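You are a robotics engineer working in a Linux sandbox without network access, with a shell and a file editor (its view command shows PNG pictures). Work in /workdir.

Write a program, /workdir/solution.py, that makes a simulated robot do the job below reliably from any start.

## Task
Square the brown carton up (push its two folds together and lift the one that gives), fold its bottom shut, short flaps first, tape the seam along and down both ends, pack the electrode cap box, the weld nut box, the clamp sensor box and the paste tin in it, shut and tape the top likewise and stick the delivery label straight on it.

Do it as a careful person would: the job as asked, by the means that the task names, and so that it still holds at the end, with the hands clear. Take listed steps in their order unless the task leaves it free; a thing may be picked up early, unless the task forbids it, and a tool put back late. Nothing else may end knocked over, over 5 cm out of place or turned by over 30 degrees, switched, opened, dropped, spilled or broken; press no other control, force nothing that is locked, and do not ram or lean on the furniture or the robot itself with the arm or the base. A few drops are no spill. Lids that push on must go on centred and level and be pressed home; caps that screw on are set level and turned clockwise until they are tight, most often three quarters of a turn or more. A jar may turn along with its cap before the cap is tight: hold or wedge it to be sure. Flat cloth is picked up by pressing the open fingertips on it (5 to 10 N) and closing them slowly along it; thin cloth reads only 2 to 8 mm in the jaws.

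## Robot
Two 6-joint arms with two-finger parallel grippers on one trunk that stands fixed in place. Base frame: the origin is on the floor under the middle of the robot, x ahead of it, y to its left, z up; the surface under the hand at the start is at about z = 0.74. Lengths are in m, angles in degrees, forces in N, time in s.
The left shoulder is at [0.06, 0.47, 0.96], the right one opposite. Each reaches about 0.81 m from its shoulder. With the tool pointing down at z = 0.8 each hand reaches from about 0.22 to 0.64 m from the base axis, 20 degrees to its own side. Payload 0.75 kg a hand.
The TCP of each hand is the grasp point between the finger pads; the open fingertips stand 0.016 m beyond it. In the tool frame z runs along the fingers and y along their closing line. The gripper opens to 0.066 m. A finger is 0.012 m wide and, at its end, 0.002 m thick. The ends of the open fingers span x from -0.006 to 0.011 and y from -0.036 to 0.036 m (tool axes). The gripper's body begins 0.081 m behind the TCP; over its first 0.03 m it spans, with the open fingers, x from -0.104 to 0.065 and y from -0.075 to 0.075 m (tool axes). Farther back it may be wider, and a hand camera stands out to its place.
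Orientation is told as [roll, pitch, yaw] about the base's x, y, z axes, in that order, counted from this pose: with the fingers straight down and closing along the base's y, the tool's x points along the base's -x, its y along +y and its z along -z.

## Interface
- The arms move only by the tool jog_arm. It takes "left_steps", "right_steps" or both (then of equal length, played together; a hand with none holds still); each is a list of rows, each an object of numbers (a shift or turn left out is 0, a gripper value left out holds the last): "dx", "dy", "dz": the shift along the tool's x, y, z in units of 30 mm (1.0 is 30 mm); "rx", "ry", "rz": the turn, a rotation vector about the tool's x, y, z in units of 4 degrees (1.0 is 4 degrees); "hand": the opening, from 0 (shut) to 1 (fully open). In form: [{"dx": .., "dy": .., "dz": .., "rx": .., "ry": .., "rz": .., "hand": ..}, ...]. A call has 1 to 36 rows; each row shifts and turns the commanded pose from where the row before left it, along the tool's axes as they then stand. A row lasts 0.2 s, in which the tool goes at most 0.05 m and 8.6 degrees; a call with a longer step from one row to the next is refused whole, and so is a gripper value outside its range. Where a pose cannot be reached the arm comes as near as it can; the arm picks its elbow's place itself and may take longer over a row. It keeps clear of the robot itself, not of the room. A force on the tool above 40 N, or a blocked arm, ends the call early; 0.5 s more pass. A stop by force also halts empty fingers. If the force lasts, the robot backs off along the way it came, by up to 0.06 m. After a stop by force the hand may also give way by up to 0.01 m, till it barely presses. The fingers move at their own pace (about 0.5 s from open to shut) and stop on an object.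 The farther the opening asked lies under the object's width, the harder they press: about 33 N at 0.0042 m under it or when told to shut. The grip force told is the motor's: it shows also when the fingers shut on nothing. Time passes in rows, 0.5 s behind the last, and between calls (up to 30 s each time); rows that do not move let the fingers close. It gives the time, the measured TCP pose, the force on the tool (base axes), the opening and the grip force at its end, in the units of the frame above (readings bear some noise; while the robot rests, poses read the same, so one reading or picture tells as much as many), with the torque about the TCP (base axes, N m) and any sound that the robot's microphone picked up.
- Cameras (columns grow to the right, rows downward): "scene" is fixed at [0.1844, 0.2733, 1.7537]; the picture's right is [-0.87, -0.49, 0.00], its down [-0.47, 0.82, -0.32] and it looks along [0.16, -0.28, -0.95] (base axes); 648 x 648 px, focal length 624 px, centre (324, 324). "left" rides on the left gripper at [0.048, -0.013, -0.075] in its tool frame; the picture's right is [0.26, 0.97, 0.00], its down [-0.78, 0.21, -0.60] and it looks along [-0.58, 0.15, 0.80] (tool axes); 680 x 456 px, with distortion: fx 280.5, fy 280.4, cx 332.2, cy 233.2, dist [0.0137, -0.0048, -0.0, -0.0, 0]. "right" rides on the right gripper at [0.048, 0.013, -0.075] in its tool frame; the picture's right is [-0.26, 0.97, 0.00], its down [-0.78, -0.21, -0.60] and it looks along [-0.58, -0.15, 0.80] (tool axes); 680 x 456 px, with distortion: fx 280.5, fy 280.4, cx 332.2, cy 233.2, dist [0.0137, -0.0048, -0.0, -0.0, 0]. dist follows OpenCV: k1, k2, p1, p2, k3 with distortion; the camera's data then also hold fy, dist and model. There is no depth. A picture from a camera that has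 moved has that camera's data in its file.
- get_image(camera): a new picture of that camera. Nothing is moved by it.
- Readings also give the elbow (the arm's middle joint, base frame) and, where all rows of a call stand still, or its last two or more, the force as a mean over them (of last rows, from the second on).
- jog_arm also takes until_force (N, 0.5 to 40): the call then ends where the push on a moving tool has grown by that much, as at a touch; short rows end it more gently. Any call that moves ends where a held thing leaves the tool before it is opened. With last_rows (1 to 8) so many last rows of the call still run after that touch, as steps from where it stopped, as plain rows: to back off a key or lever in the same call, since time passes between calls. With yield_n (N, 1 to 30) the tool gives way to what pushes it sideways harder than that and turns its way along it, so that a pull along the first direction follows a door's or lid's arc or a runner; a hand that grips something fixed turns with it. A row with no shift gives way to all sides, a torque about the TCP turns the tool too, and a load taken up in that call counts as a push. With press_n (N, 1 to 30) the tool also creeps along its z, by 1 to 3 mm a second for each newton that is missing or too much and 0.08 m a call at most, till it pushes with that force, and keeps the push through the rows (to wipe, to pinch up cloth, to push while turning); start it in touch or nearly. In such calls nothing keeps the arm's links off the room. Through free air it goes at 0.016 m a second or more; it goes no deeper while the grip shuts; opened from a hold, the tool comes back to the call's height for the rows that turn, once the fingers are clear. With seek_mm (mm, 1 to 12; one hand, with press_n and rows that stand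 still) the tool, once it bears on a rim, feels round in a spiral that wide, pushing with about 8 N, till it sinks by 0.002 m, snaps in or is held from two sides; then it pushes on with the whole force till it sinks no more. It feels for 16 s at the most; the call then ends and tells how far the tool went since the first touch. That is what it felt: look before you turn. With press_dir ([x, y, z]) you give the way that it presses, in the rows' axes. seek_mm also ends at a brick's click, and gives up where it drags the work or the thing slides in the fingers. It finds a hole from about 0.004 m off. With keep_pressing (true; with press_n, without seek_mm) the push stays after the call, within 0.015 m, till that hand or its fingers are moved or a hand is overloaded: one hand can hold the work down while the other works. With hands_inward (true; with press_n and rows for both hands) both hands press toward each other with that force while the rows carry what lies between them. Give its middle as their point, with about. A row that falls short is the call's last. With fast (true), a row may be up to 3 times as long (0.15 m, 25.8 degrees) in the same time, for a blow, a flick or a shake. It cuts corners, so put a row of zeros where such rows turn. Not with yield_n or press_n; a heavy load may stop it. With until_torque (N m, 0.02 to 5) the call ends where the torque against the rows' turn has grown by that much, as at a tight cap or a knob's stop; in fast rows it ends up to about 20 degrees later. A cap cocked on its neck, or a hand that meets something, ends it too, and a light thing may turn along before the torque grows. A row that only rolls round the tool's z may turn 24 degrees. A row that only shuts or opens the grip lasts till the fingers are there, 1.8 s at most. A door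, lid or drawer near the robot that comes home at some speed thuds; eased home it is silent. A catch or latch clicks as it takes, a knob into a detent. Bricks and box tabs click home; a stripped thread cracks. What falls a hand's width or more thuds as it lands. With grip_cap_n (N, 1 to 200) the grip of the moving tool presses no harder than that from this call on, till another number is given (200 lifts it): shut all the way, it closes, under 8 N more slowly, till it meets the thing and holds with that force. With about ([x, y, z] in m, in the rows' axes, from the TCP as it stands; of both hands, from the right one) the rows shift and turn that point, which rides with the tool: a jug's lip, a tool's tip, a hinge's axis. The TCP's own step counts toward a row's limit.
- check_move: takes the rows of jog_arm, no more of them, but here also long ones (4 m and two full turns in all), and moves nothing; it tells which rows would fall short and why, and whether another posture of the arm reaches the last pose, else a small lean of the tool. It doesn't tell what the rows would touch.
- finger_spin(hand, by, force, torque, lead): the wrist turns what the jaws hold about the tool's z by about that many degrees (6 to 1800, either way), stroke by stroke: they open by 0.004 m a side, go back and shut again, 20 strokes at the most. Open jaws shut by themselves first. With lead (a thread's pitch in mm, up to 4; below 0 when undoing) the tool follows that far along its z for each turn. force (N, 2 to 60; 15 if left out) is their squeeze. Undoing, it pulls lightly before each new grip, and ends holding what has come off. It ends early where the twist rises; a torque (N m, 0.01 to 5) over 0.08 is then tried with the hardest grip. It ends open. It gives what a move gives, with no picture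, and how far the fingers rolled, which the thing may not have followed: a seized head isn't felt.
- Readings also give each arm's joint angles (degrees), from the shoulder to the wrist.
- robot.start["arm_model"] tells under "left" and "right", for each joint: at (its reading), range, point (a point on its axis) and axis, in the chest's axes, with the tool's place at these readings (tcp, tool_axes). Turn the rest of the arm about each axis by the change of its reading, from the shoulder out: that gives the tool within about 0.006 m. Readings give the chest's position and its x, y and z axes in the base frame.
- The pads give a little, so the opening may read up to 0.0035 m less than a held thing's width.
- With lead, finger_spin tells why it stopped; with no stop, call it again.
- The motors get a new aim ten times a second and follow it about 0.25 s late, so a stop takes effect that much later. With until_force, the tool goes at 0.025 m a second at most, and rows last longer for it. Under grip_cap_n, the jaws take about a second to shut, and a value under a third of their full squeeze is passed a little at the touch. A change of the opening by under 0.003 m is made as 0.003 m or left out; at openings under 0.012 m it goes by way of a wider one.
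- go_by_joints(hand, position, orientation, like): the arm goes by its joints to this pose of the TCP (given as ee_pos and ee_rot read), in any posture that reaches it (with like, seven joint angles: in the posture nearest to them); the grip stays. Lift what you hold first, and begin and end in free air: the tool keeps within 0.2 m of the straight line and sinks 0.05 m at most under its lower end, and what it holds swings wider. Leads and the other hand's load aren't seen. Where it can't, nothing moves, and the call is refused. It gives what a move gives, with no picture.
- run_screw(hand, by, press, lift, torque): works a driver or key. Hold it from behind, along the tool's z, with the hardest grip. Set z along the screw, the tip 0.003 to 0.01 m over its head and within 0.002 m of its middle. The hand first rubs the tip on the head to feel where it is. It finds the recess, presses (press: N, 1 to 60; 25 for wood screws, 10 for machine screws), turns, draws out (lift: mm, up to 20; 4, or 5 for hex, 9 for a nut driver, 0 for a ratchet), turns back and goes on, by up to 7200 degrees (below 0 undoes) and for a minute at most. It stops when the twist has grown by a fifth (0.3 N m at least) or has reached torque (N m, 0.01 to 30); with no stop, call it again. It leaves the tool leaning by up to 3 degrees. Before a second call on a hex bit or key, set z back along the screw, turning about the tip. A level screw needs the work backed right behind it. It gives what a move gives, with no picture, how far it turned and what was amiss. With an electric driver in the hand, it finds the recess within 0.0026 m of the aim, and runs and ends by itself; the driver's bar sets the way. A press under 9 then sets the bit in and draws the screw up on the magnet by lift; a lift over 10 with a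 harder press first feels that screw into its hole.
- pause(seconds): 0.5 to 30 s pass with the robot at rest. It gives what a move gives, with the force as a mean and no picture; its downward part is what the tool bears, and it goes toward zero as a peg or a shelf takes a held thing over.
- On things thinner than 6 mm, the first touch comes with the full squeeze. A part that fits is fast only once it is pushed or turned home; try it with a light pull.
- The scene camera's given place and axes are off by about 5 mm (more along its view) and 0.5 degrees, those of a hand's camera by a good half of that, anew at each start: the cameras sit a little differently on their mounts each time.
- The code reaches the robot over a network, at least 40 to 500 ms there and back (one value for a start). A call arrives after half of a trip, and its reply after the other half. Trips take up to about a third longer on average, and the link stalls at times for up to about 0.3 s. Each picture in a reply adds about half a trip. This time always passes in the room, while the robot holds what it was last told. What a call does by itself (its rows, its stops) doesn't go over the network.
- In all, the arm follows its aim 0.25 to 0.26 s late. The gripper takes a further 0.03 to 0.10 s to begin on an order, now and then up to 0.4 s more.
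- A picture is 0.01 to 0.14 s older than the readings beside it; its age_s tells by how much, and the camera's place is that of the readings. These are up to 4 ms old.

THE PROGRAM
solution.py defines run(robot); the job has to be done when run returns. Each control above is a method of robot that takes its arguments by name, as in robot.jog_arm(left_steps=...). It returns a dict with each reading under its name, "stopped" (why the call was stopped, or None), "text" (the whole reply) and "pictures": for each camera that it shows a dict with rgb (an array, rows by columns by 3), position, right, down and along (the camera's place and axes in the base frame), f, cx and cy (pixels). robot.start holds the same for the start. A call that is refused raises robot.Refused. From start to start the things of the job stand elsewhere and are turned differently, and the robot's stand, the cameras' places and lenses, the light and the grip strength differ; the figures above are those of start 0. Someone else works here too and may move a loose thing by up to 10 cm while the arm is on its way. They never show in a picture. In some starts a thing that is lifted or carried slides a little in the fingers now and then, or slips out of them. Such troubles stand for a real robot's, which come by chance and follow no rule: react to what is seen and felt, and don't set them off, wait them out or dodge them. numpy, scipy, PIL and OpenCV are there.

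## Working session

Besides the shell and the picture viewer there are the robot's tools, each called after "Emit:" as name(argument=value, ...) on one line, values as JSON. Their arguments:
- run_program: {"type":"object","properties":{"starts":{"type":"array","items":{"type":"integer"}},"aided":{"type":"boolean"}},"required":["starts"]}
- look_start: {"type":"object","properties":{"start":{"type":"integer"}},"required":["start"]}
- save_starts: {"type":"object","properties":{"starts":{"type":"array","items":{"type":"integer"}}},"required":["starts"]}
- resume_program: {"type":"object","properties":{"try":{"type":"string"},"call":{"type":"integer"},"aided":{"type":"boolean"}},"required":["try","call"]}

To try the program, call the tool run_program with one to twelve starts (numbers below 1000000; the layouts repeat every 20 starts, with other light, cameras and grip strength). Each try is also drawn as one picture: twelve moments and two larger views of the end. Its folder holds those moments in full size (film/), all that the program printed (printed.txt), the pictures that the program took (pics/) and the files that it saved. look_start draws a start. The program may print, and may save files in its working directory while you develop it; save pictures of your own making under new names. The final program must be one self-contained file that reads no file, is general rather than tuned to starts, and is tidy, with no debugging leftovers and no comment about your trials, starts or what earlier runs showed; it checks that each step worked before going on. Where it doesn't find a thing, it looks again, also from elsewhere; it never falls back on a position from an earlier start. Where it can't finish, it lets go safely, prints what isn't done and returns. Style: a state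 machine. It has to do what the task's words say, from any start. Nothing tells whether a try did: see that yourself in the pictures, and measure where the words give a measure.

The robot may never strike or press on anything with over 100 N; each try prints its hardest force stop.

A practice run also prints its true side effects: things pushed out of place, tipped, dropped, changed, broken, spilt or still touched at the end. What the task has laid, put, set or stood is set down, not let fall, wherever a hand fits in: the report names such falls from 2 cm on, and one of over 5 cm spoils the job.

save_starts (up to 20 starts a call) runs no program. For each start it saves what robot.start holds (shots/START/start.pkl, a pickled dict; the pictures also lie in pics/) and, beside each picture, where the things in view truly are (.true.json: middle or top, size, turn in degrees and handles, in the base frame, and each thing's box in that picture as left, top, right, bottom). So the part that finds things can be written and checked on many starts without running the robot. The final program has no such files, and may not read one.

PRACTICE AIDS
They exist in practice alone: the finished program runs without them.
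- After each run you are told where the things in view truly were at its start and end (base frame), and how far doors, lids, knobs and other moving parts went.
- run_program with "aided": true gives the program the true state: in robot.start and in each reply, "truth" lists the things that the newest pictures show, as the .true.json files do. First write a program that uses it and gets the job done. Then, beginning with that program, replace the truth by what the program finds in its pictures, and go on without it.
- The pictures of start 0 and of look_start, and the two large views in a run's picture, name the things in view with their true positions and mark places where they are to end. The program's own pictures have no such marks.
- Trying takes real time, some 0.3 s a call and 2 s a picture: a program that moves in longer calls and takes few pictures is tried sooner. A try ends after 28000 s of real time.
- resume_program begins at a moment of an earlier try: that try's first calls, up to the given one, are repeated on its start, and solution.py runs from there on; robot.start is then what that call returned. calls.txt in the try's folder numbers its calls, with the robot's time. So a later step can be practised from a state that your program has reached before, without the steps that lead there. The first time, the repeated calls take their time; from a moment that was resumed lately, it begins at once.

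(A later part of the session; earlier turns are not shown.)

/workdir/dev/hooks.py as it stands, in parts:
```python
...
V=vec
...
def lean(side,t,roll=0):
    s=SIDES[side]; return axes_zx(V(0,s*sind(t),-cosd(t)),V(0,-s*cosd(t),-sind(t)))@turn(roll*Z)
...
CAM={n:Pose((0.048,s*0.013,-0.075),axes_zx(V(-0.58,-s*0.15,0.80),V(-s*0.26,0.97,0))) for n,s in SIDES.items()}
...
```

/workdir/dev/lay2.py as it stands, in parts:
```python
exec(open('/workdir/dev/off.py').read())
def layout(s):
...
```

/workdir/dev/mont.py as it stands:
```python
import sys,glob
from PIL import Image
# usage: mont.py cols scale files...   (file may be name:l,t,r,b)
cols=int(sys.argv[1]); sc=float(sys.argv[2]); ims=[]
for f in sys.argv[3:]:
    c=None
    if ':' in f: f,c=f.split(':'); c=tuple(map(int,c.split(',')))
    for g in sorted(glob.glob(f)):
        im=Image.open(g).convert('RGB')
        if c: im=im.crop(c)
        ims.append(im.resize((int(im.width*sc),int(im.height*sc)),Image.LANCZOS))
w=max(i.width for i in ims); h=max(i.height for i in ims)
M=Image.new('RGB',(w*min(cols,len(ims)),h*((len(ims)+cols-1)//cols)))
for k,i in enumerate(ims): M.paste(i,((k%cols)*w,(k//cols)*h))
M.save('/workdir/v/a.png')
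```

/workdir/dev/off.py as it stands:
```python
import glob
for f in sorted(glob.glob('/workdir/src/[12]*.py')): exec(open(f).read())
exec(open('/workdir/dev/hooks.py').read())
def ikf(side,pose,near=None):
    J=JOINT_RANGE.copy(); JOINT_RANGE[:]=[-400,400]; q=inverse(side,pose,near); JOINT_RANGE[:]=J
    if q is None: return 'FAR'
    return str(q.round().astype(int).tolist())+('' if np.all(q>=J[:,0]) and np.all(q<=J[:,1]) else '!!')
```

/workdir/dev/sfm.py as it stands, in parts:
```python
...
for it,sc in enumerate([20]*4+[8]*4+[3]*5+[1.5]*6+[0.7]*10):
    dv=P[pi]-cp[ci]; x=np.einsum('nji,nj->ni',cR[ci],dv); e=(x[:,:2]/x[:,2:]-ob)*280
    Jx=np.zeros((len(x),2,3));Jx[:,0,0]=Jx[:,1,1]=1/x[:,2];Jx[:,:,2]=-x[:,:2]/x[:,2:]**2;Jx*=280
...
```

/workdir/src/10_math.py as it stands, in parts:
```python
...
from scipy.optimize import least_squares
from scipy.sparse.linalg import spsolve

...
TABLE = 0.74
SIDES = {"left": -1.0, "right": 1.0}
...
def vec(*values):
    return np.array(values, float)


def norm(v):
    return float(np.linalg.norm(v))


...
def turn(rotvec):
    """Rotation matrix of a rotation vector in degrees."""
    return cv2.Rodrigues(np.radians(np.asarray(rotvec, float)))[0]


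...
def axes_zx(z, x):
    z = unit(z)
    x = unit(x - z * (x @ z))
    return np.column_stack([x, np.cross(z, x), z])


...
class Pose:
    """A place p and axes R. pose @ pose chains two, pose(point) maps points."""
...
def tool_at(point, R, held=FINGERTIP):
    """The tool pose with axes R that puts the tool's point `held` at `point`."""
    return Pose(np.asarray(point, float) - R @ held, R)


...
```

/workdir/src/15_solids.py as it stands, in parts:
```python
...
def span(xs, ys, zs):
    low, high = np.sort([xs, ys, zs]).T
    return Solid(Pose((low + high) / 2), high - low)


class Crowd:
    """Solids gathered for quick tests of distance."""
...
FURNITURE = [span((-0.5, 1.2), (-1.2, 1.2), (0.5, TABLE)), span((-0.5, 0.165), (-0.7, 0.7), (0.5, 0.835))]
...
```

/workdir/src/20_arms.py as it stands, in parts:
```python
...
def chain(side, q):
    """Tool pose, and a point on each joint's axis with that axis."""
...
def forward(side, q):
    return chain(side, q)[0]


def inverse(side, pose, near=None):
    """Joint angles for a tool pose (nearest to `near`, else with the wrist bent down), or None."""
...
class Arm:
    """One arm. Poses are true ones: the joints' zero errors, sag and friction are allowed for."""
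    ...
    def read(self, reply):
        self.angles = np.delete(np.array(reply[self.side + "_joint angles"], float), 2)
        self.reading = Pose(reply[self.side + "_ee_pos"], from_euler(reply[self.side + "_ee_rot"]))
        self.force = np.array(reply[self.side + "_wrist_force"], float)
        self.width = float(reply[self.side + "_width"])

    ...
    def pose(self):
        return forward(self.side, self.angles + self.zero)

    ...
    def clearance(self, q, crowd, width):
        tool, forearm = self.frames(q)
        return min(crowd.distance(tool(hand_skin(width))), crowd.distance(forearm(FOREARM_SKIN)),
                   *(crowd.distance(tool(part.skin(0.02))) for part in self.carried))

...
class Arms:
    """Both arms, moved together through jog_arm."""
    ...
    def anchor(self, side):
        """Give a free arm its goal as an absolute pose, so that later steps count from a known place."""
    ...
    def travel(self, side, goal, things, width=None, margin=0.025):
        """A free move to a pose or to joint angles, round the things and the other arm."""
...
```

```bash
cd /workdir/dev; python3 fit2.py ../runs/006_start7 ../runs/006_start5 2>&1 | cut -c1-230; ls ../runs/006_start7 | tr '\n' ' ' | cut -c1-600; python3 - <<'EOF'
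import json,glob,collections
N=collections.Counter()
for f in glob.glob('/workdir/shots/*/pics/*.true.json'):
    for u in json.load(open(f))['things']: N[u['name']]+=1
print(N)
import pickle,numpy as np
for s in range(20):
    st=pickle.load(open('/workdir/shots/%d/start.pkl'%s,'rb'))
    print(s,np.round(st['left_ee_pos'],2),np.round(st['right_ee_pos'],2),np.round(st['left_ee_rot']),np.round(st['right_ee_rot']))
print({k:v for k,v in st['pictures']['left'].items() if k!='rgb'})
EOF
```

```text
../runs/006_start7 off gauge [-1.8 -1.9 -2.5 -0.2  0.6  0.   0.6]
   left res mm [0.3 0.3 0.4] deg [0.05 0.07 0.04] off [-0.3  0.1  0.1  0.7  0.7 -7.9] mount [-3.9 -0.8  1.1 -0.2 -0.2 -7.7] grav [-0.  0.  0. -0. -0.  0.]
   right res mm [0.5 0.4 0.4] deg [0.05 0.06 0.05] off [-0.9 -0.1  0.2  2.9  0.4  0.1] mount [ 1.6 -4.1 -1.1  0.4 -0.3 -3.7] grav [0. 0. 0. 0. 0. 0.]
../runs/006_start7 off+grav gauge [-1.3 -1.9 -1.7 -0.2  0.5  0.   0.7]
   left res mm [0.3 0.3 0.4] deg [0.05 0.06 0.03] off [-0.3 -0.   0.1  0.6  0.8 -6.4] mount [-3.5  0.3  0.9 -0.2 -0.2 -6.2] grav [ 0.   -0.    0.03  0.37  0.09  0.15]
   right res mm [0.4 0.3 0.3] deg [0.05 0.06 0.05] off [-1.  -0.1  0.4  2.9  0.4  3.2] mount [ 2.1 -6.8 -1.4  0.4 -0.3 -6.9] grav [0.   0.   0.07 0.28 0.07 0.12]
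../runs/006_start7 off+grav+sin gauge [-1.7 -2.2 -1.8 -0.2  0.6  0.   0.5]
   left res mm [0.3 0.3 0.4] deg [0.05 0.05 0.03] off [-0.2  0.3  0.2  0.7  0.6 -4. ] mount [-3.2  2.1  1.1 -0.2 -0.2 -3.9] grav [-0.    0.04  0.04  0.35  0.19  0.16]
   right res mm [0.4 0.3 0.3] deg [0.04 0.06 0.04] off [-0.8  0.1  1.   2.8  0.   1.5] mount [ 1.8 -5.3 -1.8  0.4 -0.3 -5.1] grav [ 0.    0.01  0.17  0.36  0.2  -0.2 ]
../runs/006_start5 off gauge [-1.9 -1.7  3.9 -0.1  0.4  0.1  1.5]
   left res mm [0.5 0.6 0.6] deg [0.05 0.09 0.04] off [-1.3 -0.7 -0.   5.1  0.1  4.7] mount [ 2.   7.8 -4.   0.1  0.1  6. ] grav [-0.  0. -0.  0.  0.  0.]
   right res mm [0.5 0.5 0.5] deg [0.12 0.08 0.04] off [-0.5 -0.4  0.1  0.4  1.5 11.1] mount [  6.8 -15.3  -2.7   0.2   0.  -12.9] grav [0. 0. 0. 0. 0. 0.]
../runs/006_start5 off+grav gauge [-1.2 -1.4  5.  -0.1  0.2  0.1  1.7]
   left res mm [0.5 0.6 0.5] deg [0.06 0.06 0.04] off [-1.4 -0.8  0.5  5.1  0.1  3. ] mount [ 2.2  6.2 -4.7  0.1  0.1  4.4] grav [-0.   -0.01  0.17  0.19  0.12 -0.35]
   right res mm [0.5 0.5 0.5] deg [0.08 0.06 0.05] off [-0.5 -0.4  0.2  0.4  1.5 12.4] mount [  6.9 -16.7  -3.4   0.3   0.  -14.4] grav [-0.    0.01  0.08  0.57  0.18  0.08]
../runs/006_start5 off+grav+sin gauge [-2.  -1.6  4.6 -0.2  0.3  0.1  1.4]
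   left res mm [0.4 0.4 0.4] deg [0.06 0.04 0.04] off [-0.9 -0.9  1.3  5.1 -0.2  1.3] mount [ 1.7  4.5 -4.4  0.1  0.1  2.5] grav [ 0.   -0.05  0.38  0.17  0.24 -0.22]
   right res mm [0.4 0.4 0.5] deg [0.07 0.06 0.03] off [-0.2 -0.2  0.7  0.3  1.1  6.6] mount [  6.9 -10.9  -3.5   0.2   0.1  -8.4] grav [-0.    0.07  0.08  0.4   0.42  0.22]
calls.txt film film.png left00.pkl left00.png left01.pkl left01.png left02.pkl left02.png left03.pkl left03.png left04.pkl left04.png left05.pkl left05.png left06.pkl left06.png left07.pkl left07.png left08.pkl left08.png left09.pkl left09.png left10.pkl left10.png left11.pkl left11.png left12.pkl left12.png left13.pkl left13.png left14.pkl left14.png left15.pkl left15.png left16.pkl left16.png left17.pkl left17.png left18.pkl left18.png left19.pkl left19.png left20.pkl left20.png left21.pkl left21.png left22.pkl left22.png left23.pkl left23.png left24.pkl left24.png left25.pkl left25.png left
Counter({'electrode cap box': 60, 'brown carton inside': 60, 'weld nut box': 60, 'clamp sensor box': 60, 'paste tin': 60, 'delivery label': 60, 'brown carton front bottom flap': 60, 'brown carton back bottom flap': 60, 'brown carton left wall': 60, 'brown carton back wall': 60, 'brown carton left top flap': 60, 'brown carton front top flap': 60, 'brown carton back top flap': 60, 'brown carton': 54, 'brown carton left bottom flap': 54, 'label feeder': 48, 'leaflet': 12, 'red tape gun': 6})
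0 [0.41 0.31 0.99] [ 0.28 -0.08  1.07] [ 0.  1. -0.] [-1.  0.  0.]
1 [0.33 0.14 1.  ] [ 0.33 -0.12  1.05] [ 1.  1. -0.] [-1.  0.  0.]
2 [0.34 0.09 0.98] [ 0.38 -0.18  0.98] [ 1.  0. -0.] [-1.  1.  0.]
3 [0.34 0.1  1.03] [ 0.33 -0.13  0.99] [ 1.  0. -0.] [-1.  0.  0.]
4 [0.37 0.19 0.99] [ 0.34 -0.1   1.05] [ 1.  1. -0.] [-1.  0.  0.]
5 [0.28 0.07 1.08] [ 0.36 -0.27  0.97] [ 1.  0. -0.] [-0.  1.  0.]
6 [0.32 0.14 1.05] [ 0.26 -0.12  1.08] [ 1.  0. -0.] [-1.  0.  0.]
7 [0.28 0.09 1.07] [ 0.45 -0.3   0.98] [ 1.  1. -0.] [-0.  1.  0.]
8 [0.34 0.09 1.04] [ 0.32 -0.14  1.06] [ 1.  1. -0.] [-1.  1.  0.]
9 [0.33 0.12 1.02] [ 0.37 -0.19  1.01] [ 1.  1. -0.] [-1.  1.  0.]
10 [0.28 0.05 1.04] [ 0.36 -0.2   1.01] [ 1.  0. -0.] [-1.  1.  0.]
11 [0.26 0.13 1.07] [ 0.33 -0.13  0.99] [ 1.  0. -0.] [-1.  0.  0.]
12 [0.34 0.07 1.02] [ 0.45 -0.36  1.01] [ 1.  0. -0.] [-0.  1.  0.]
13 [0.36 0.21 0.99] [ 0.33 -0.13  0.99] [ 0.  1. -0.] [-1.  0.  0.]
14 [0.35 0.06 0.99] [ 0.39 -0.29  1.02] [ 1.  1. -0.] [-0.  1.  0.]
15 [0.33 0.12 1.02] [ 0.38 -0.23  1.  ] [ 1.  0. -0.] [-0.  1.  0.]
16 [0.27 0.11 1.07] [ 0.33 -0.14  1.  ] [ 1.  0. -0.] [-1.  0.  0.]
17 [0.45 0.27 0.97] [ 0.35 -0.07  1.02] [ 0.  1. -0.] [-1.  0.  0.]
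18 [0.4  0.21 0.99] [ 0.37 -0.19  0.98] [ 0.  1. -0.] [-1.  1.  0.]
19 [0.33 0.13 1.  ] [ 0.38 -0.18  1.01] [ 1.  1. -0.] [-1.  1.  0.]
{'position': array([0.2822, 0.1147, 1.073 ]), 'right': array([-0.2545,  0.967 ,  0.0153]), 'down': array([0.7828, 0.1966, 0.5905]), 'along': array([ 0.568 ,  0.1622, -0.807 ]), 'f': 280.5, 'cx': 332.2, 'cy': 233.2, 'fy': 280.4, 'dist': array([ 0.0137, -0.0048, -0.    , -0.    ,  0.    ]), 'model': 'radial', 'age_s': 0.032}
```

```bash
cd /workdir; cat > dev/design.py <<'EOF'
exec(open('/workdir/dev/off.py').read())
rng=np.random.default_rng(1)
# candidates for the right arm; mirrored for the left
things=[span((0.5,0.85),(-0.7,0.7),(0.74,0.88)),span((0.58,0.85),(-0.7,0.7),(0.74,1.03)),span((0.76,0.9),(-1,1),(0.74,1.6)),span((0.1,0.8),(-0.8,0.8),(0.74,0.83))]
cr=Crowd(things+FURNITURE); arm=Arm('right'); C=[]
while len(C)<1500:
    eye=rng.uniform((0.18,-0.62,0.97),(0.5,-0.02,1.22)); at=V(0.5,-0.12,0.77)+rng.normal(0,0.05,3)*(1,1.5,0)
    if not 0.28<norm(at-eye)<0.55: continue
    P=Pose(eye,axes_zx(at-eye,V(0,-1,0))@turn(rng.uniform(-110,110)*Z)@turn(-12*X))@CAM['right'].inverse(); q=inverse('right',P)
    if q is None or q[2]<55 or q[2]>155 or abs(q[3])>100 or not 20<q[4]<104 or abs(q[5])>140: continue
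    if arm.clearance(q,cr,0.066)<0.055: continue
    C.append(q)
def jac(side,q,cam=True):
    T,pts,ax=chain(side,q); P=T@CAM[side] if cam else T
    J=np.zeros((6,12)); J[:3,:6]=(np.cross(ax,P.p-pts)*np.pi/180*1000).T; J[3:,:6]=ax.T
    if cam: J[:3,6:9]=P.R; J[3:,9:]=P.R
    return J,P
W=np.diag([1/0.7]*3+[1/0.08]*3)
def info(q):
    H=np.zeros((31,31))
    for k,side in enumerate(SIDES):
        J,P=jac(side,q); A=np.zeros((6,31)); A[:,12*k:12*k+12]=J; r=P.p-V(.4,0,.8)
        A[:3,24:27]=np.eye(3); A[:3,27:30]=np.cross(np.eye(3),r).T*np.pi/180*1000; A[3:,27:30]=np.eye(3); A[:3,30]=r*10
        H+=A.T@W@W@A
    return H
H0=np.diag(1/np.array([1,1,1,3,2,3,3,3,3,.3,.3,.3]*2+[99]*7)**2)
work=[inverse('right',tool_at(p,lean('right',t,r))) for p,t,r in (((.32,-.3,.9),62,0),((.32,-.3,.9),62,90),((.32,-.2,.76),10,0),((.4,-.45,.75),0,90),((.3,-.1,.76),20,0))]
def cost(H):
    S=np.linalg.inv(H+H0); c=0
    for q in work:
        J,P=jac('right',q,False); A=np.zeros((3,31)); A[:,12:24]=J[:3]; r=P.p-V(.4,0,.8)
        A[:3,24:27]=np.eye(3); A[:3,27:30]=np.cross(np.eye(3),r).T*np.pi/180*1000; A[:3,30]=r*10
        c+=np.trace(A@S@A.T)
    return np.sqrt(c/len(work))
I=[info(q) for q in C]
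for n in (6,8):
    S=list(range(n))
    for sweep in range(3):
        for k in range(n):
            rest=sum(I[j] for i,j in enumerate(S) if i!=k); S[k]=min(range(len(C)),key=lambda j:cost(rest+I[j]))
    print(n,cost(sum(I[j] for j in S)))
    for j in sorted(S,key=lambda j:C[j][5]): P=forward('right',C[j])@CAM['right']; print(C[j].round().astype(int).tolist(),P.p.round(2),P.R[:,2].round(2))
for q in ([-45,-45,125,0,80,0],[-60,-40,120,0,80,0]): print(forward('right',V(*q)).p,chain('right',V(*q))[1][2:4])
EOF
python3 dev/design.py
```

```text
6 0.6401469331601685
[65, -6, 124, -57, 70, -135] [ 0.31 -0.21  1.07] [ 0.22 -0.58 -0.78]
[-14, 14, 104, 38, 81, -119] [ 0.42 -0.52  0.97] [ 0.08  0.97 -0.24]
[7, 11, 134, 94, 63, -45] [ 0.33 -0.3   0.98] [ 0.68  0.55 -0.48]
[80, 31, 93, -50, 98, 9] [ 0.2  -0.14  0.98] [ 0.84  0.01 -0.55]
[-85, -32, 154, 59, 98, 92] [ 0.2  -0.59  1.07] [ 0.3   0.73 -0.61]
[37, 21, 75, 0, 83, 118] [ 0.43 -0.14  1.06] [-0.04 -0.58 -0.81]
8 0.5578685693849139
[65, -6, 124, -57, 70, -135] [ 0.31 -0.21  1.07] [ 0.22 -0.58 -0.78]
[16, -4, 103, 29, 75, -112] [ 0.4  -0.36  1.09] [-0.18  0.89 -0.42]
[-55, 2, 139, 42, 103, -46] [ 0.18 -0.55  1.01] [ 0.59  0.6  -0.54]
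[-55, 2, 139, 42, 103, -46] [ 0.18 -0.55  1.01] [ 0.59  0.6  -0.54]
[80, 31, 93, -50, 98, 9] [ 0.2  -0.14  0.98] [ 0.84  0.01 -0.55]
[-85, -32, 154, 59, 98, 92] [ 0.2  -0.59  1.07] [ 0.3   0.73 -0.61]
[14, 5, 124, 76, 48, 110] [ 0.44 -0.29  1.01] [-0.38  0.6  -0.7 ]
[37, 21, 75, 0, 83, 118] [ 0.43 -0.14  1.06] [-0.04 -0.58 -0.81]
[ 0.1973 -0.6073  1.0787] [[-0.06   -0.35    1.2146]
 [ 0.1489 -0.5589  1.2667]]
[ 0.1685 -0.6579  1.0925] [[-0.0134 -0.3428  1.2284]
 [ 0.1343 -0.5987  1.2805]]
```

```bash
cd /workdir; sed -i 's/at=V(0.5,-0.12,0.77)+rng.normal(0,0.05,3)\*(1,1.5,0)/at=V(0.52,-0.13,0.78)+rng.uniform(-0.03,0.03,3)*(1,1,0)/; s/@turn(-12\*X))@CAM/@turn(-10*X))@CAM/; s/for n in (6,8)/for n in (7,)/; s/S\[k\]=min(range(len(C)),key/S[k]=min([j for j in range(len(C)) if all(np.abs(C[j]-C[m]).sum()>70 for i,m in enumerate(S) if i!=k)],key/' dev/design.py; python3 dev/design.py
```

```text
7 0.6868902662596063
[61, 43, 58, -50, 86, -105] [ 0.44 -0.06  1.04] [ 0.14 -0.23 -0.96]
[-46, 11, 132, 51, 96, -61] [ 0.24 -0.55  0.98] [ 0.69  0.61 -0.38]
[75, -49, 143, -47, 72, -29] [ 0.19 -0.4   1.1 ] [ 0.51  0.66 -0.56]
[69, 39, 71, -48, 97, -5] [ 0.29 -0.1   0.99] [ 0.77 -0.   -0.64]
[-31, 22, 105, 76, 96, 60] [ 0.47 -0.56  1.06] [ 0.    0.76 -0.65]
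[48, 28, 75, -16, 59, 120] [ 0.43 -0.05  1.02] [ 0.41 -0.52 -0.75]
[-47, -8, 150, 78, 66, 123] [ 0.32 -0.59  0.97] [ 0.25  0.92 -0.3 ]
[ 0.1973 -0.6073  1.0787] [[-0.06   -0.35    1.2146]
 [ 0.1489 -0.5589  1.2667]]
[ 0.1685 -0.6579  1.0925] [[-0.0134 -0.3428  1.2284]
 [ 0.1343 -0.5987  1.2805]]
```

```bash
cd /workdir; cat > src/30_views.py <<'EOF'


# ---------------------------------------------------------------- cameras and their calibration

CAMERAS = ("left", "right", "scene")
CAMERA_ON_TOOL = {side: Pose((0.048, s * 0.013, -0.075), axes_zx((-0.58, -s * 0.15, 0.80), vec(-s * 0.26, 0.97, 0)))
                  for side, s in SIDES.items()}
ZERO_SPREAD = vec(1.0, 1.0, 1.0, 3.0, 2.0, 3.0)
MOUNT_SPREAD = {"left": (0.003, 0.3), "right": (0.003, 0.3), "scene": (0.008, 0.6)}
PICTURE_SPREAD = (0.0005, 0.06)


def nudge(values):
    return Pose(values[:3], turn(values[3:]))


class View:
    """A picture freed of distortion. Its pose has x to the right, y downward and z along the line of sight."""

    def __init__(self, camera, picture, angles=None):
        self.camera, self.angles = camera, angles
        self.focal = vec(picture["f"], picture.get("fy", picture["f"]))
        self.centre = vec(picture["cx"], picture["cy"]) - 0.5
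        self.rgb = np.ascontiguousarray(picture["rgb"])
        if "dist" in picture:
            lens = np.column_stack([np.diag([*self.focal, 0])[:, :2], [*self.centre, 1]])
            self.rgb = cv2.undistort(self.rgb, lens, np.array(picture["dist"], float))
        self.size = np.array(self.rgb.shape[1::-1])
        self.told = self.pose = Pose(picture["position"], axes_zx(picture["along"], np.array(picture["right"])))
        self.blockers = []

    def depths(self, points):
        return (points - self.pose.p) @ self.pose.R[:, 2]

    def pixels(self, points):
        local = (points - self.pose.p) @ self.pose.R
        return self.centre + self.focal * local[..., :2] / np.maximum(local[..., 2:], 0.01)

    def rays(self, pixels):
        flat = (np.asarray(pixels, float) - self.centre) / self.focal
        rays = np.concatenate([flat, np.ones_like(flat[..., :1])], -1) @ self.pose.R.T
        return rays / np.linalg.norm(rays, axis=-1, keepdims=True)

    def on_level(self, pixels, z):
        """Where the pixels' rays meet the level plane at height z."""
        rays = self.rays(pixels)
        return self.pose.p + rays * (z - self.pose.p[2]) / np.minimum(rays[..., 2:], -1e-3)

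    def shows(self, pixels, border=4):
        return np.all((pixels > border) & (pixels < self.size - 1 - border), axis=-1)


def corrected_pose(view, zero, mount):
    if view.angles is None:
        return view.told @ nudge(mount)
    error = forward(view.camera, view.angles + zero) @ forward(view.camera, view.angles).inverse()
    return error @ view.told @ nudge(mount)


def features(view):
    grey = cv2.cvtColor(view.rgb, cv2.COLOR_RGB2GRAY)
    lit = cv2.GaussianBlur(grey, (0, 0), 6) > 0.4 * np.percentile(grey, 85)
    mask = cv2.erode(lit.astype(np.uint8), np.ones((5, 5)))
    spots, looks = cv2.SIFT_create(2500, contrastThreshold=0.02).detectAndCompute(grey, mask)
    if looks is None:
        return np.zeros((0, 2)), np.zeros((0, 128), np.float32)
    return np.array([spot.pt for spot in spots]) - 0.25, np.sqrt(looks / looks.sum(1, keepdims=True))


def meeting_point(origins, rays):
    """The point nearest to some rays, and how widely they fan out."""
    across = np.eye(3) - rays[:, :, None] * rays[:, None, :]
    total = across.sum(0)
    return np.linalg.solve(total + 1e-9 * np.eye(3), np.einsum("nij,nj->i", across, origins)), np.linalg.eigvalsh(total)[0]


def landmarks(views):
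    """Spots seen in several views: their places, and rows of (view, landmark, column, row) for each sighting."""
    found = [features(view) for view in views]
    links = []
    first = np.cumsum([0] + [len(pixels) for pixels, _ in found])
    for i, j in zip(*np.triu_indices(len(views), 1)):
        if min(len(found[i][0]), len(found[j][0])) < 12:
            continue
        pairs = np.array([(a.queryIdx, a.trainIdx) for a, b in cv2.BFMatcher().knnMatch(found[i][1], found[j][1], k=2)
                          if a.distance < 0.75 * b.distance])
        if len(pairs) >= 12:
            flat = [(found[k][0][pairs[:, n]] - views[k].centre) / views[k].focal for n, k in enumerate((i, j))]
            agree = cv2.findEssentialMat(*flat, np.eye(3), cv2.RANSAC, 0.999, 1 / 280)[1]
            if agree is not None and agree.sum() >= 12:
                links += list(pairs[agree.ravel() > 0] + first[[i, j]])
    links = np.array(links, int).reshape(-1, 2)
    groups = connected_components(sparse.coo_matrix((np.ones(len(links)), links.T), shape=(first[-1],) * 2))[1]
    owners = np.repeat(np.arange(len(views)), np.diff(first))
    pixels = np.vstack([pixels for pixels, _ in found])
    places, sightings = [], []
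    for group in np.flatnonzero(np.bincount(groups) >= 2):
        members = np.flatnonzero(groups == group)
        seen = [(views[owners[m]], pixels[m]) for m in members]
        place, fan = meeting_point(np.array([v.pose.p for v, _ in seen]), np.array([v.rays(px) for v, px in seen]))
        if (len(set(owners[members])) == len(members) and fan > 0.02 and norm(place - (0.5, 0, 0.85)) < 0.7
                and all(norm(v.pixels(place) - px) < 0.15 * v.focal[0] for v, px in seen)):
            sightings += [(owners[m], len(places), *pixels[m]) for m in members]
            places.append(place)
    return np.array(places).reshape(-1, 3), np.array(sightings).reshape(-1, 4)


def calibrate(views):
    """Adjust the joints' zeros and the cameras' mounts till all views agree on the landmarks.

    Gives a row for each of CAMERAS with six zero errors and six mount errors.
    """
    places, sightings = landmarks(views)
    seer, mark = sightings[:, :2].astype(int).T
    owner = np.array([CAMERAS.index(view.camera) for view in views])
    focal, centre = np.array([v.focal for v in views])[seer], np.array([v.centre for v in views])[seer]
    spread = np.concatenate([*(np.r_[ZERO_SPREAD, np.repeat(MOUNT_SPREAD[camera], 3)] for camera in CAMERAS),
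                             np.tile(np.repeat(PICTURE_SPREAD, 3), len(views)), np.full(places.size, 0.3)])
    state = np.zeros(len(spread))
    errors, wobble, drift = (part.reshape(-1, n) for part, n in zip(np.split(state, [36, 36 + 6 * len(views)]), (12, 6, 3)))
    columns = np.hstack([12 * owner[seer, None] + np.arange(12), 36 + 6 * seer[:, None] + np.arange(6),
                         36 + wobble.size + 3 * mark[:, None] + np.arange(3)])
    for tolerance in np.geomspace(20, 0.6, 22):
        effects = np.zeros((len(views), 6, 18))
        for view, own, shaken, effect in zip(views, errors[owner], wobble, effects):
            view.pose = corrected_pose(view, own[:6], own[6:] + shaken)
            effect[:, 6:] = np.tile(np.kron(np.diag([1, np.pi / 180]), view.pose.R), 2)
            if view.angles is not None:
                _, points, axes = chain(view.camera, view.angles + own[:6])
                effect[:, :6] = np.radians(np.hstack([np.cross(axes, view.pose.p - points), axes]).T)
        axes = np.array([view.pose.R for view in views])[seer]
        offset = (places + drift)[mark] - np.array([view.pose.p for view in views])[seer]
        local = np.einsum("nji,nj->ni", axes, offset)
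        depth = np.maximum(local[:, 2:], 0.05)
        miss = centre + focal * local[:, :2] / depth - sightings[:, 2:]
        by_place = (axes.transpose(0, 2, 1)[:, :2] - (local[:, :2] / depth)[:, :, None] * axes[:, None, :, 2])
        by_place *= (focal / depth)[:, :, None]
        by_pose = np.concatenate([-by_place, np.cross(by_place, offset[:, None])], 2)
        weight = 2 / np.sqrt(1 + (miss ** 2).sum(1) / tolerance ** 2)
        slopes = np.concatenate([by_pose @ effects[seer], by_place], 2) * weight[:, None, None]
        system = sparse.csr_matrix((slopes.ravel(), np.repeat(columns, 2, 0).ravel(), np.arange(0, slopes.size + 1, 21)),
                                   shape=(miss.size, len(state)))
        state -= spsolve((system.T @ system + sparse.diags(spread ** -2)).tocsc(),
                         system.T @ (miss * weight[:, None]).ravel() + state / spread ** 2)
    sure = np.bincount(seer[np.linalg.norm(miss, axis=1) < 1], minlength=len(views))
    return errors, sure
EOF
sed -i 's/^from scipy.sparse.linalg import spsolve/from scipy.sparse.csgraph import connected_components\nfrom scipy.sparse.linalg import spsolve/' src/10_math.py
cat > dev/e28.py <<'EOF'
import pickle
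PARK=vec(-55,-42,122,0,80,0)
SURVEY=np.array([[48,28,75,-16,59,120],[69,39,71,-48,97,-5],[61,43,60,-50,86,-105],[75,-49,143,-47,72,-29],[-46,11,132,51,96,-61],[-31,22,105,76,96,60],[-47,-8,150,78,66,123]],float)
UNSEEN=[span((0.1,0.8),(-0.8,0.8),(TABLE,0.83)),span((0.5,0.85),(-0.7,0.7),(TABLE,0.88)),span((0.58,0.85),(-0.7,0.7),(TABLE,1.03)),span((0.76,0.9),(-1,1),(TABLE,1.6))]
def run(robot):
    A=Arms(robot); out=[]
    def pic(c):
        r=robot.get_image(camera=c); out.append((c,r['pictures'][c],A[c].angles if c in SIDES else None,r.get('truth')))
    for s in SIDES: A.anchor(s)
    A.travel('left',PARK,UNSEEN)
    for s in ('right','left'):
        for q in SURVEY: A.travel(s,q,UNSEEN,margin=0.04); pic(s)
        A.travel(s,PARK,UNSEEN)
    pic('scene'); pickle.dump(out,open('survey.pkl','wb'))
EOF
cat src/10_math.py src/15_solids.py src/20_arms.py dev/e28.py > solution.py
```

```text
(no output)
```

Emit:
run_program(starts=[7,5,12,17], aided=true)

```text
start 7: the program ran to its end; ended at 88 s after 34 calls; force stops 0; side effects: none; picture: runs/058_start7/film.png
truly, at the start (base frame, m): brown carton middle [0.335, -0.165, 0.742], turned -90.0 degrees; electrode cap box middle [0.25, 0.025, 0.754], turned -2.0 degrees; brown carton inside top [0.29, -0.165, 0.828], turned -90.0 degrees; weld nut box middle [0.396, 0.162, 0.759], turned -178.0 degrees; clamp sensor box middle [0.402, 0.024, 0.757], turned 55.0 degrees; paste tin middle [0.276, 0.214, 0.758], turned 58.0 degrees; delivery label middle [0.5, 0.075, 0.815], turned -90.0 degrees; brown carton back top flap middle [0.429, -0.335, 0.752], turned to 0.0 degrees (shut 90.0, open 0.0); brown carton back wall middle [0.335, -0.335, 0.752], turned to 178.0 degrees (shut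 90.0, open 0.0); leaflet middle [0.669, -0.27, 0.873], turned -90.0 degrees; brown carton front top flap middle [0.429, -0.165, 0.742], turned to 0.0 degrees (shut 90.0, open 0.0); brown carton left top flap middle [0.425, -0.13, 0.749], turned to 0.0 degrees (shut 90.0, open 0.0); brown carton left wall middle [0.335, -0.13, 0.749], turned to 2.0 degrees (shut 90.0, open 0.0); brown carton back bottom flap middle [0.241, -0.335, 0.752], turned to 0.0 degrees (shut 90.0, open 0.0); red tape gun middle [0.374, -0.566, 0.769], turned 10.0 degrees; brown carton front bottom flap middle [0.241, -0.165, 0.742], turned to 0.0 degrees (shut 90.0, open 0.0)
truly, at the end (base frame, m): brown carton middle [0.335, -0.165, 0.742], turned -90.0 degrees; electrode cap box middle [0.25, 0.025, 0.754], turned -2.0 degrees; brown carton inside top [0.29, -0.165, 0.828], turned -90.0 degrees; weld nut box middle [0.396, 0.162, 0.759], turned -178.0 degrees; clamp sensor box middle [0.402, 0.024, 0.757], turned 55.0 degrees; paste tin middle [0.276, 0.214, 0.758], turned 58.0 degrees; delivery label middle [0.5, 0.075, 0.815], turned -90.0 degrees; red tape gun middle [0.374, -0.566, 0.769], turned 10.0 degrees
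truly, parts that move: brown carton back top flap turns from 90 (shut) to 0 (open) degrees: 0 at the start, 0 to 0 on the way, 0 at the end; brown carton back wall turns from 90 (shut) to 0 (open) degrees: 178 at the start, 178 to 178 on the way, 178 at the end; brown carton front top flap turns from 90 (shut) to 0 (open) degrees: 0 at the start, 0 to 0 on the way, 0 at the end; brown carton left top flap turns from 90 (shut) to 0 (open) degrees: 0 at the start, 0 to 0 on the way, 0 at the end; brown carton left wall turns from 90 (shut) to 0 (open) degrees: 2 at the start, 2 to 2 on the way, 2 at the end; brown carton back bottom flap turns from 90 (shut) to 0 (open) degrees: 0 at the start, 0 to 0 on the way, 0 at the end; brown carton front bottom flap turns from 90 (shut) to 0 (open) degrees: 0 at the start, 0 to 0 on the way, 0 at the end; brown carton left bottom flap turns from 90 (shut) to 0 (open) degrees: 0 at the start, 0 to 0 on the way, 0 at the end

start 5: the program ran to its end; ended at 91 s after 34 calls; force stops 0; side effects: none; picture: runs/058_start5/film.png
truly, at the start (base frame, m): brown carton middle [0.385, -0.215, 0.742], turned -90.0 degrees; electrode cap box middle [0.3, -0.025, 0.754], turned -2.0 degrees; brown carton inside top [0.34, -0.215, 0.828], turned -90.0 degrees; weld nut box middle [0.356, 0.17, 0.759], turned 100.0 degrees; clamp sensor box middle [0.428, 0.061, 0.757], turned -50.0 degrees; paste tin middle [0.451, 0.16, 0.758], turned 171.0 degrees; delivery label middle [0.55, 0.025, 0.815], turned -90.0 degrees; brown carton left wall middle [0.385, -0.18, 0.749], turned to 2.0 degrees (shut 90.0, open 0.0); brown carton front bottom flap middle [0.291, -0.215, 0.742], turned to 0.0 degrees (shut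 90.0, open 0.0); brown carton left bottom flap middle [0.295, -0.18, 0.749], turned to 0.0 degrees (shut 90.0, open 0.0); brown carton back wall middle [0.385, -0.385, 0.752], turned to 178.0 degrees (shut 90.0, open 0.0); brown carton back bottom flap middle [0.291, -0.385, 0.752], turned to 0.0 degrees (shut 90.0, open 0.0); brown carton front top flap middle [0.479, -0.215, 0.742], turned to 0.0 degrees (shut 90.0, open 0.0); brown carton left top flap middle [0.475, -0.18, 0.749], turned to 0.0 degrees (shut 90.0, open 0.0); brown carton back top flap middle [0.479, -0.385, 0.752], turned to 0.0 degrees (shut 90.0, open 0.0); leaflet middle [0.719, -0.32, 0.873], turned -90.0 degrees
truly, at the end (base frame, m): brown carton middle [0.385, -0.215, 0.742], turned -90.0 degrees; electrode cap box middle [0.3, -0.025, 0.754], turned -2.0 degrees; brown carton inside top [0.34, -0.215, 0.828], turned -90.0 degrees; weld nut box middle [0.356, 0.17, 0.759], turned 100.0 degrees; clamp sensor box middle [0.428, 0.061, 0.757], turned -50.0 degrees; paste tin middle [0.451, 0.16, 0.758], turned 171.0 degrees; delivery label middle [0.55, 0.025, 0.815], turned -90.0 degrees; red tape gun middle [0.424, -0.616, 0.769], turned 10.0 degrees; brown carton back bottom flap middle [0.291, -0.385, 0.752], turned to 0.0 degrees (shut 90.0, open 0.0)
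truly, parts that move: brown carton left wall turns from 90 (shut) to 0 (open) degrees: 2 at the start, 2 to 2 on the way, 2 at the end; brown carton front bottom flap turns from 90 (shut) to 0 (open) degrees: 0 at the start, 0 to 0 on the way, 0 at the end; brown carton left bottom flap turns from 90 (shut) to 0 (open) degrees: 0 at the start, 0 to 0 on the way, 0 at the end; brown carton back wall turns from 90 (shut) to 0 (open) degrees: 178 at the start, 178 to 178 on the way, 178 at the end; brown carton back bottom flap turns from 90 (shut) to 0 (open) degrees: 0 at the start, 0 to 0 on the way, 0 at the end; brown carton front top flap turns from 90 (shut) to 0 (open) degrees: 0 at the start, 0 to 0 on the way, 0 at the end; brown carton left top flap turns from 90 (shut) to 0 (open) degrees: 0 at the start, 0 to 0 on the way, 0 at the end; brown carton back top flap turns from 90 (shut) to 0 (open) degrees: 0 at the start, 0 to 0 on the way, 0 at the end

start 12: the program ran to its end; ended at 77 s after 34 calls; force stops 0; side effects: none; picture: runs/058_start12/film.png
truly, at the start (base frame, m): brown carton middle [0.402, -0.218, 0.742], turned -92.0 degrees; electrode cap box middle [0.409, -0.033, 0.754], turned -128.0 degrees; brown carton inside top [0.357, -0.217, 0.828], turned -92.0 degrees; weld nut box middle [0.495, 0.184, 0.759], turned -4.0 degrees; clamp sensor box middle [0.275, 0.072, 0.757], turned -5.0 degrees; paste tin middle [0.325, 0.145, 0.758], turned -176.0 degrees; delivery label middle [0.519, 0.019, 0.815], turned -100.0 degrees; brown carton back top flap middle [0.491, -0.391, 0.752], turned to 0.0 degrees (shut 90.0, open 0.0); brown carton back wall middle [0.397, -0.388, 0.752], turned to 178.0 degrees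 (shut 90.0, open 0.0); brown carton back bottom flap middle [0.304, -0.386, 0.752], turned to 0.0 degrees (shut 90.0, open 0.0); brown carton front top flap middle [0.496, -0.221, 0.742], turned to 0.0 degrees (shut 90.0, open 0.0); brown carton left top flap middle [0.493, -0.186, 0.749], turned to 0.0 degrees (shut 90.0, open 0.0); label feeder middle [0.545, 0.014, 0.777], turned -100.0 degrees; brown carton left wall middle [0.403, -0.183, 0.749], turned to 2.0 degrees (shut 90.0, open 0.0); leaflet middle [0.711, -0.312, 0.873], turned -97.0 degrees; brown carton front bottom flap middle [0.308, -0.216, 0.742], turned to 0.0 degrees (shut 90.0, open 0.0)
truly, at the end (base frame, m): electrode cap box middle [0.409, -0.033, 0.754], turned -128.0 degrees; brown carton inside top [0.357, -0.217, 0.828], turned -92.0 degrees; weld nut box middle [0.495, 0.184, 0.759], turned -4.0 degrees; clamp sensor box middle [0.275, 0.072, 0.757], turned -5.0 degrees; paste tin middle [0.325, 0.145, 0.758], turned -176.0 degrees; delivery label middle [0.519, 0.019, 0.815], turned -100.0 degrees; brown carton back bottom flap middle [0.304, -0.386, 0.752], turned to 0.0 degrees (shut 90.0, open 0.0)
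truly, parts that move: brown carton back top flap turns from 90 (shut) to 0 (open) degrees: 0 at the start, 0 to 0 on the way, 0 at the end; brown carton back wall turns from 90 (shut) to 0 (open) degrees: 178 at the start, 178 to 178 on the way, 178 at the end; brown carton back bottom flap turns from 90 (shut) to 0 (open) degrees: 0 at the start, 0 to 0 on the way, 0 at the end; brown carton front top flap turns from 90 (shut) to 0 (open) degrees: 0 at the start, 0 to 0 on the way, 0 at the end; brown carton left top flap turns from 90 (shut) to 0 (open) degrees: 0 at the start, 0 to 0 on the way, 0 at the end; brown carton left wall turns from 90 (shut) to 0 (open) degrees: 2 at the start, 2 to 2 on the way, 2 at the end; brown carton front bottom flap turns from 90 (shut) to 0 (open) degrees: 0 at the start, 0 to 0 on the way, 0 at the end; brown carton left bottom flap turns from 90 (shut) to 0 (open) degrees: 0 at the start, 0 to 0 on the way, 0 at the end

start 17: the program ran to its end; ended at 77 s after 34 calls; force stops 0; side effects: none; picture: runs/058_start17/film.png
truly, at the start (base frame, m): electrode cap box middle [0.258, 0.098, 0.754], turned 6.0 degrees; brown carton inside top [0.25, -0.075, 0.828], turned -82.0 degrees; weld nut box middle [0.287, 0.274, 0.759], turned 175.0 degrees; clamp sensor box middle [0.422, 0.157, 0.757], turned -178.0 degrees; paste tin middle [0.39, 0.275, 0.758], turned 35.0 degrees; delivery label middle [0.555, 0.176, 0.815], turned -110.0 degrees; label feeder middle [0.579, 0.167, 0.777], turned -110.0 degrees; brown carton left top flap middle [0.378, -0.02, 0.749], turned to 0.0 degrees (shut 90.0, open 0.0); brown carton left wall middle [0.289, -0.033, 0.749], turned to 2.0 degrees (shut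 90.0, open 0.0); brown carton front top flap middle [0.387, -0.054, 0.742], turned to 0.0 degrees (shut 90.0, open 0.0); brown carton left bottom flap middle [0.2, -0.046, 0.749], turned to 0.0 degrees (shut 90.0, open 0.0); brown carton front bottom flap middle [0.201, -0.082, 0.742], turned to 0.0 degrees (shut 90.0, open 0.0); brown carton back top flap middle [0.411, -0.223, 0.752], turned to 0.0 degrees (shut 90.0, open 0.0); brown carton back wall middle [0.318, -0.236, 0.752], turned to 178.0 degrees (shut 90.0, open 0.0); brown carton back bottom flap middle [0.226, -0.25, 0.752], turned to 0.0 degrees (shut 90.0, open 0.0); red tape gun middle [0.37, -0.437, 0.769], turned 20.0 degrees
truly, at the end (base frame, m): brown carton middle [0.294, -0.068, 0.742], turned -82.0 degrees; electrode cap box middle [0.258, 0.098, 0.754], turned 6.0 degrees; brown carton inside top [0.25, -0.075, 0.828], turned -82.0 degrees; weld nut box middle [0.287, 0.274, 0.759], turned 175.0 degrees; clamp sensor box middle [0.422, 0.157, 0.757], turned -178.0 degrees; paste tin middle [0.39, 0.275, 0.758], turned 35.0 degrees; delivery label middle [0.555, 0.176, 0.815], turned -110.0 degrees; red tape gun middle [0.37, -0.437, 0.769], turned 20.0 degrees
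truly, parts that move: brown carton left top flap turns from 90 (shut) to 0 (open) degrees: 0 at the start, 0 to 0 on the way, 0 at the end; brown carton left wall turns from 90 (shut) to 0 (open) degrees: 2 at the start, 2 to 2 on the way, 2 at the end; brown carton front top flap turns from 90 (shut) to 0 (open) degrees: 0 at the start, 0 to 0 on the way, 0 at the end; brown carton left bottom flap turns from 90 (shut) to 0 (open) degrees: 0 at the start, 0 to 0 on the way, 0 at the end; brown carton front bottom flap turns from 90 (shut) to 0 (open) degrees: 0 at the start, 0 to 0 on the way, 0 at the end; brown carton back top flap turns from 90 (shut) to 0 (open) degrees: 0 at the start, 0 to 0 on the way, 0 at the end; brown carton back wall turns from 90 (shut) to 0 (open) degrees: 178 at the start, 178 to 178 on the way, 178 at the end; brown carton back bottom flap turns from 90 (shut) to 0 (open) degrees: 0 at the start, 0 to 0 on the way, 0 at the end
```

```bash
cd /workdir; cat > dev/cal1.py <<'EOF'
exec(open('/workdir/dev/off.py').read()); exec(open('/workdir/src/30_views.py').read())
import sys,time
for D in sys.argv[1:]:
    S=pickle.load(open(D+'/survey.pkl','rb')); views=[View(c,p,q) for c,p,q,_ in S]
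    t=time.time(); err,sure=calibrate(views); print(D,'%.1fs'%(time.time()-t),sure)
    for c,e in zip(CAMERAS,err): print('  ',c,e[:6].round(1),(e[6:9]*1000).round(1),e[9:].round(2))
    pickle.dump(err,open(D+'/err.pkl','wb'))
    for i,v in enumerate(views): cv2.imwrite(D+'/s%02d.png'%i,v.rgb[:,:,::-1])
EOF
python3 dev/cal1.py runs/058_start{7,5,12,17}; python3 dev/mont.py 4 0.5 runs/058_start17/s*.png
```

```text
runs/058_start7 9.6s [ 75 223  33 239 174 117 167  40  49  43  43  31  21  35 142]
   left [-0.3 -0.1 -0.4  0.9  1.1 -0.8] [4.5 1.4 5.1] [-0.22  0.2   0.12]
   right [-1.  -0.   0.2  2.9  0.4 -3.5] [-0.5  0.4 -1.7] [-0.33 -0.29 -0.26]
   scene [0. 0. 0. 0. 0. 0.] [-1.6 -8.  -3.3] [ 0.06 -0.28 -0.25]
runs/058_start5 8.2s [ 58 261 124 263 229 169 190  96  48 126  16  11  16  16 116]
   left [-1.4 -0.3 -0.2  5.  -0.  -1.6] [ 2.4 -0.2 -0.7] [ 0.02  0.   -0.02]
   right [-0.7  0.  -0.   0.4  1.4 -1.8] [-4.  -2.5 -4.5] [ 0.05 -0.21 -0.14]
   scene [0. 0. 0. 0. 0. 0.] [-5.   1.6  4.9] [-0.16  0.38  0.5 ]
runs/058_start12 7.9s [ 88 225  85 189 178 100 139  46  27  46  64  25  28  41  99]
   left [ 0.9 -0.4  0.7 -3.6  0.5 -1.1] [-3.3  1.8 -2.7] [-0.01  0.23  0.21]
   right [ 0.2 -0.2 -0.3  0.1  1.5 -2.7] [1.  0.7 1.3] [-0.08 -0.03 -0.06]
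   scene [0. 0. 0. 0. 0. 0.] [-3.7  4.  -3.2] [ 0.02 -0.04 -0.5 ]
runs/058_start17 9.1s [ 53 147  51 224 133  97 166  18  78  45  91  87  67 117 103]
   left [ 0.  -0.2 -0.   0.7 -1.5 -1.6] [-0.9  1.1  0.5] [-0.16 -0.05 -0.  ]
   right [-1.6 -0.4  0.1  3.6 -0.1  2.2] [-3.9  0.7 -0.9] [ 0.2  -0.13 -0.03]
   scene [0. 0. 0. 0. 0. 0.] [-6.9 -0.6  3.5] [0.96 0.46 0.36]
```

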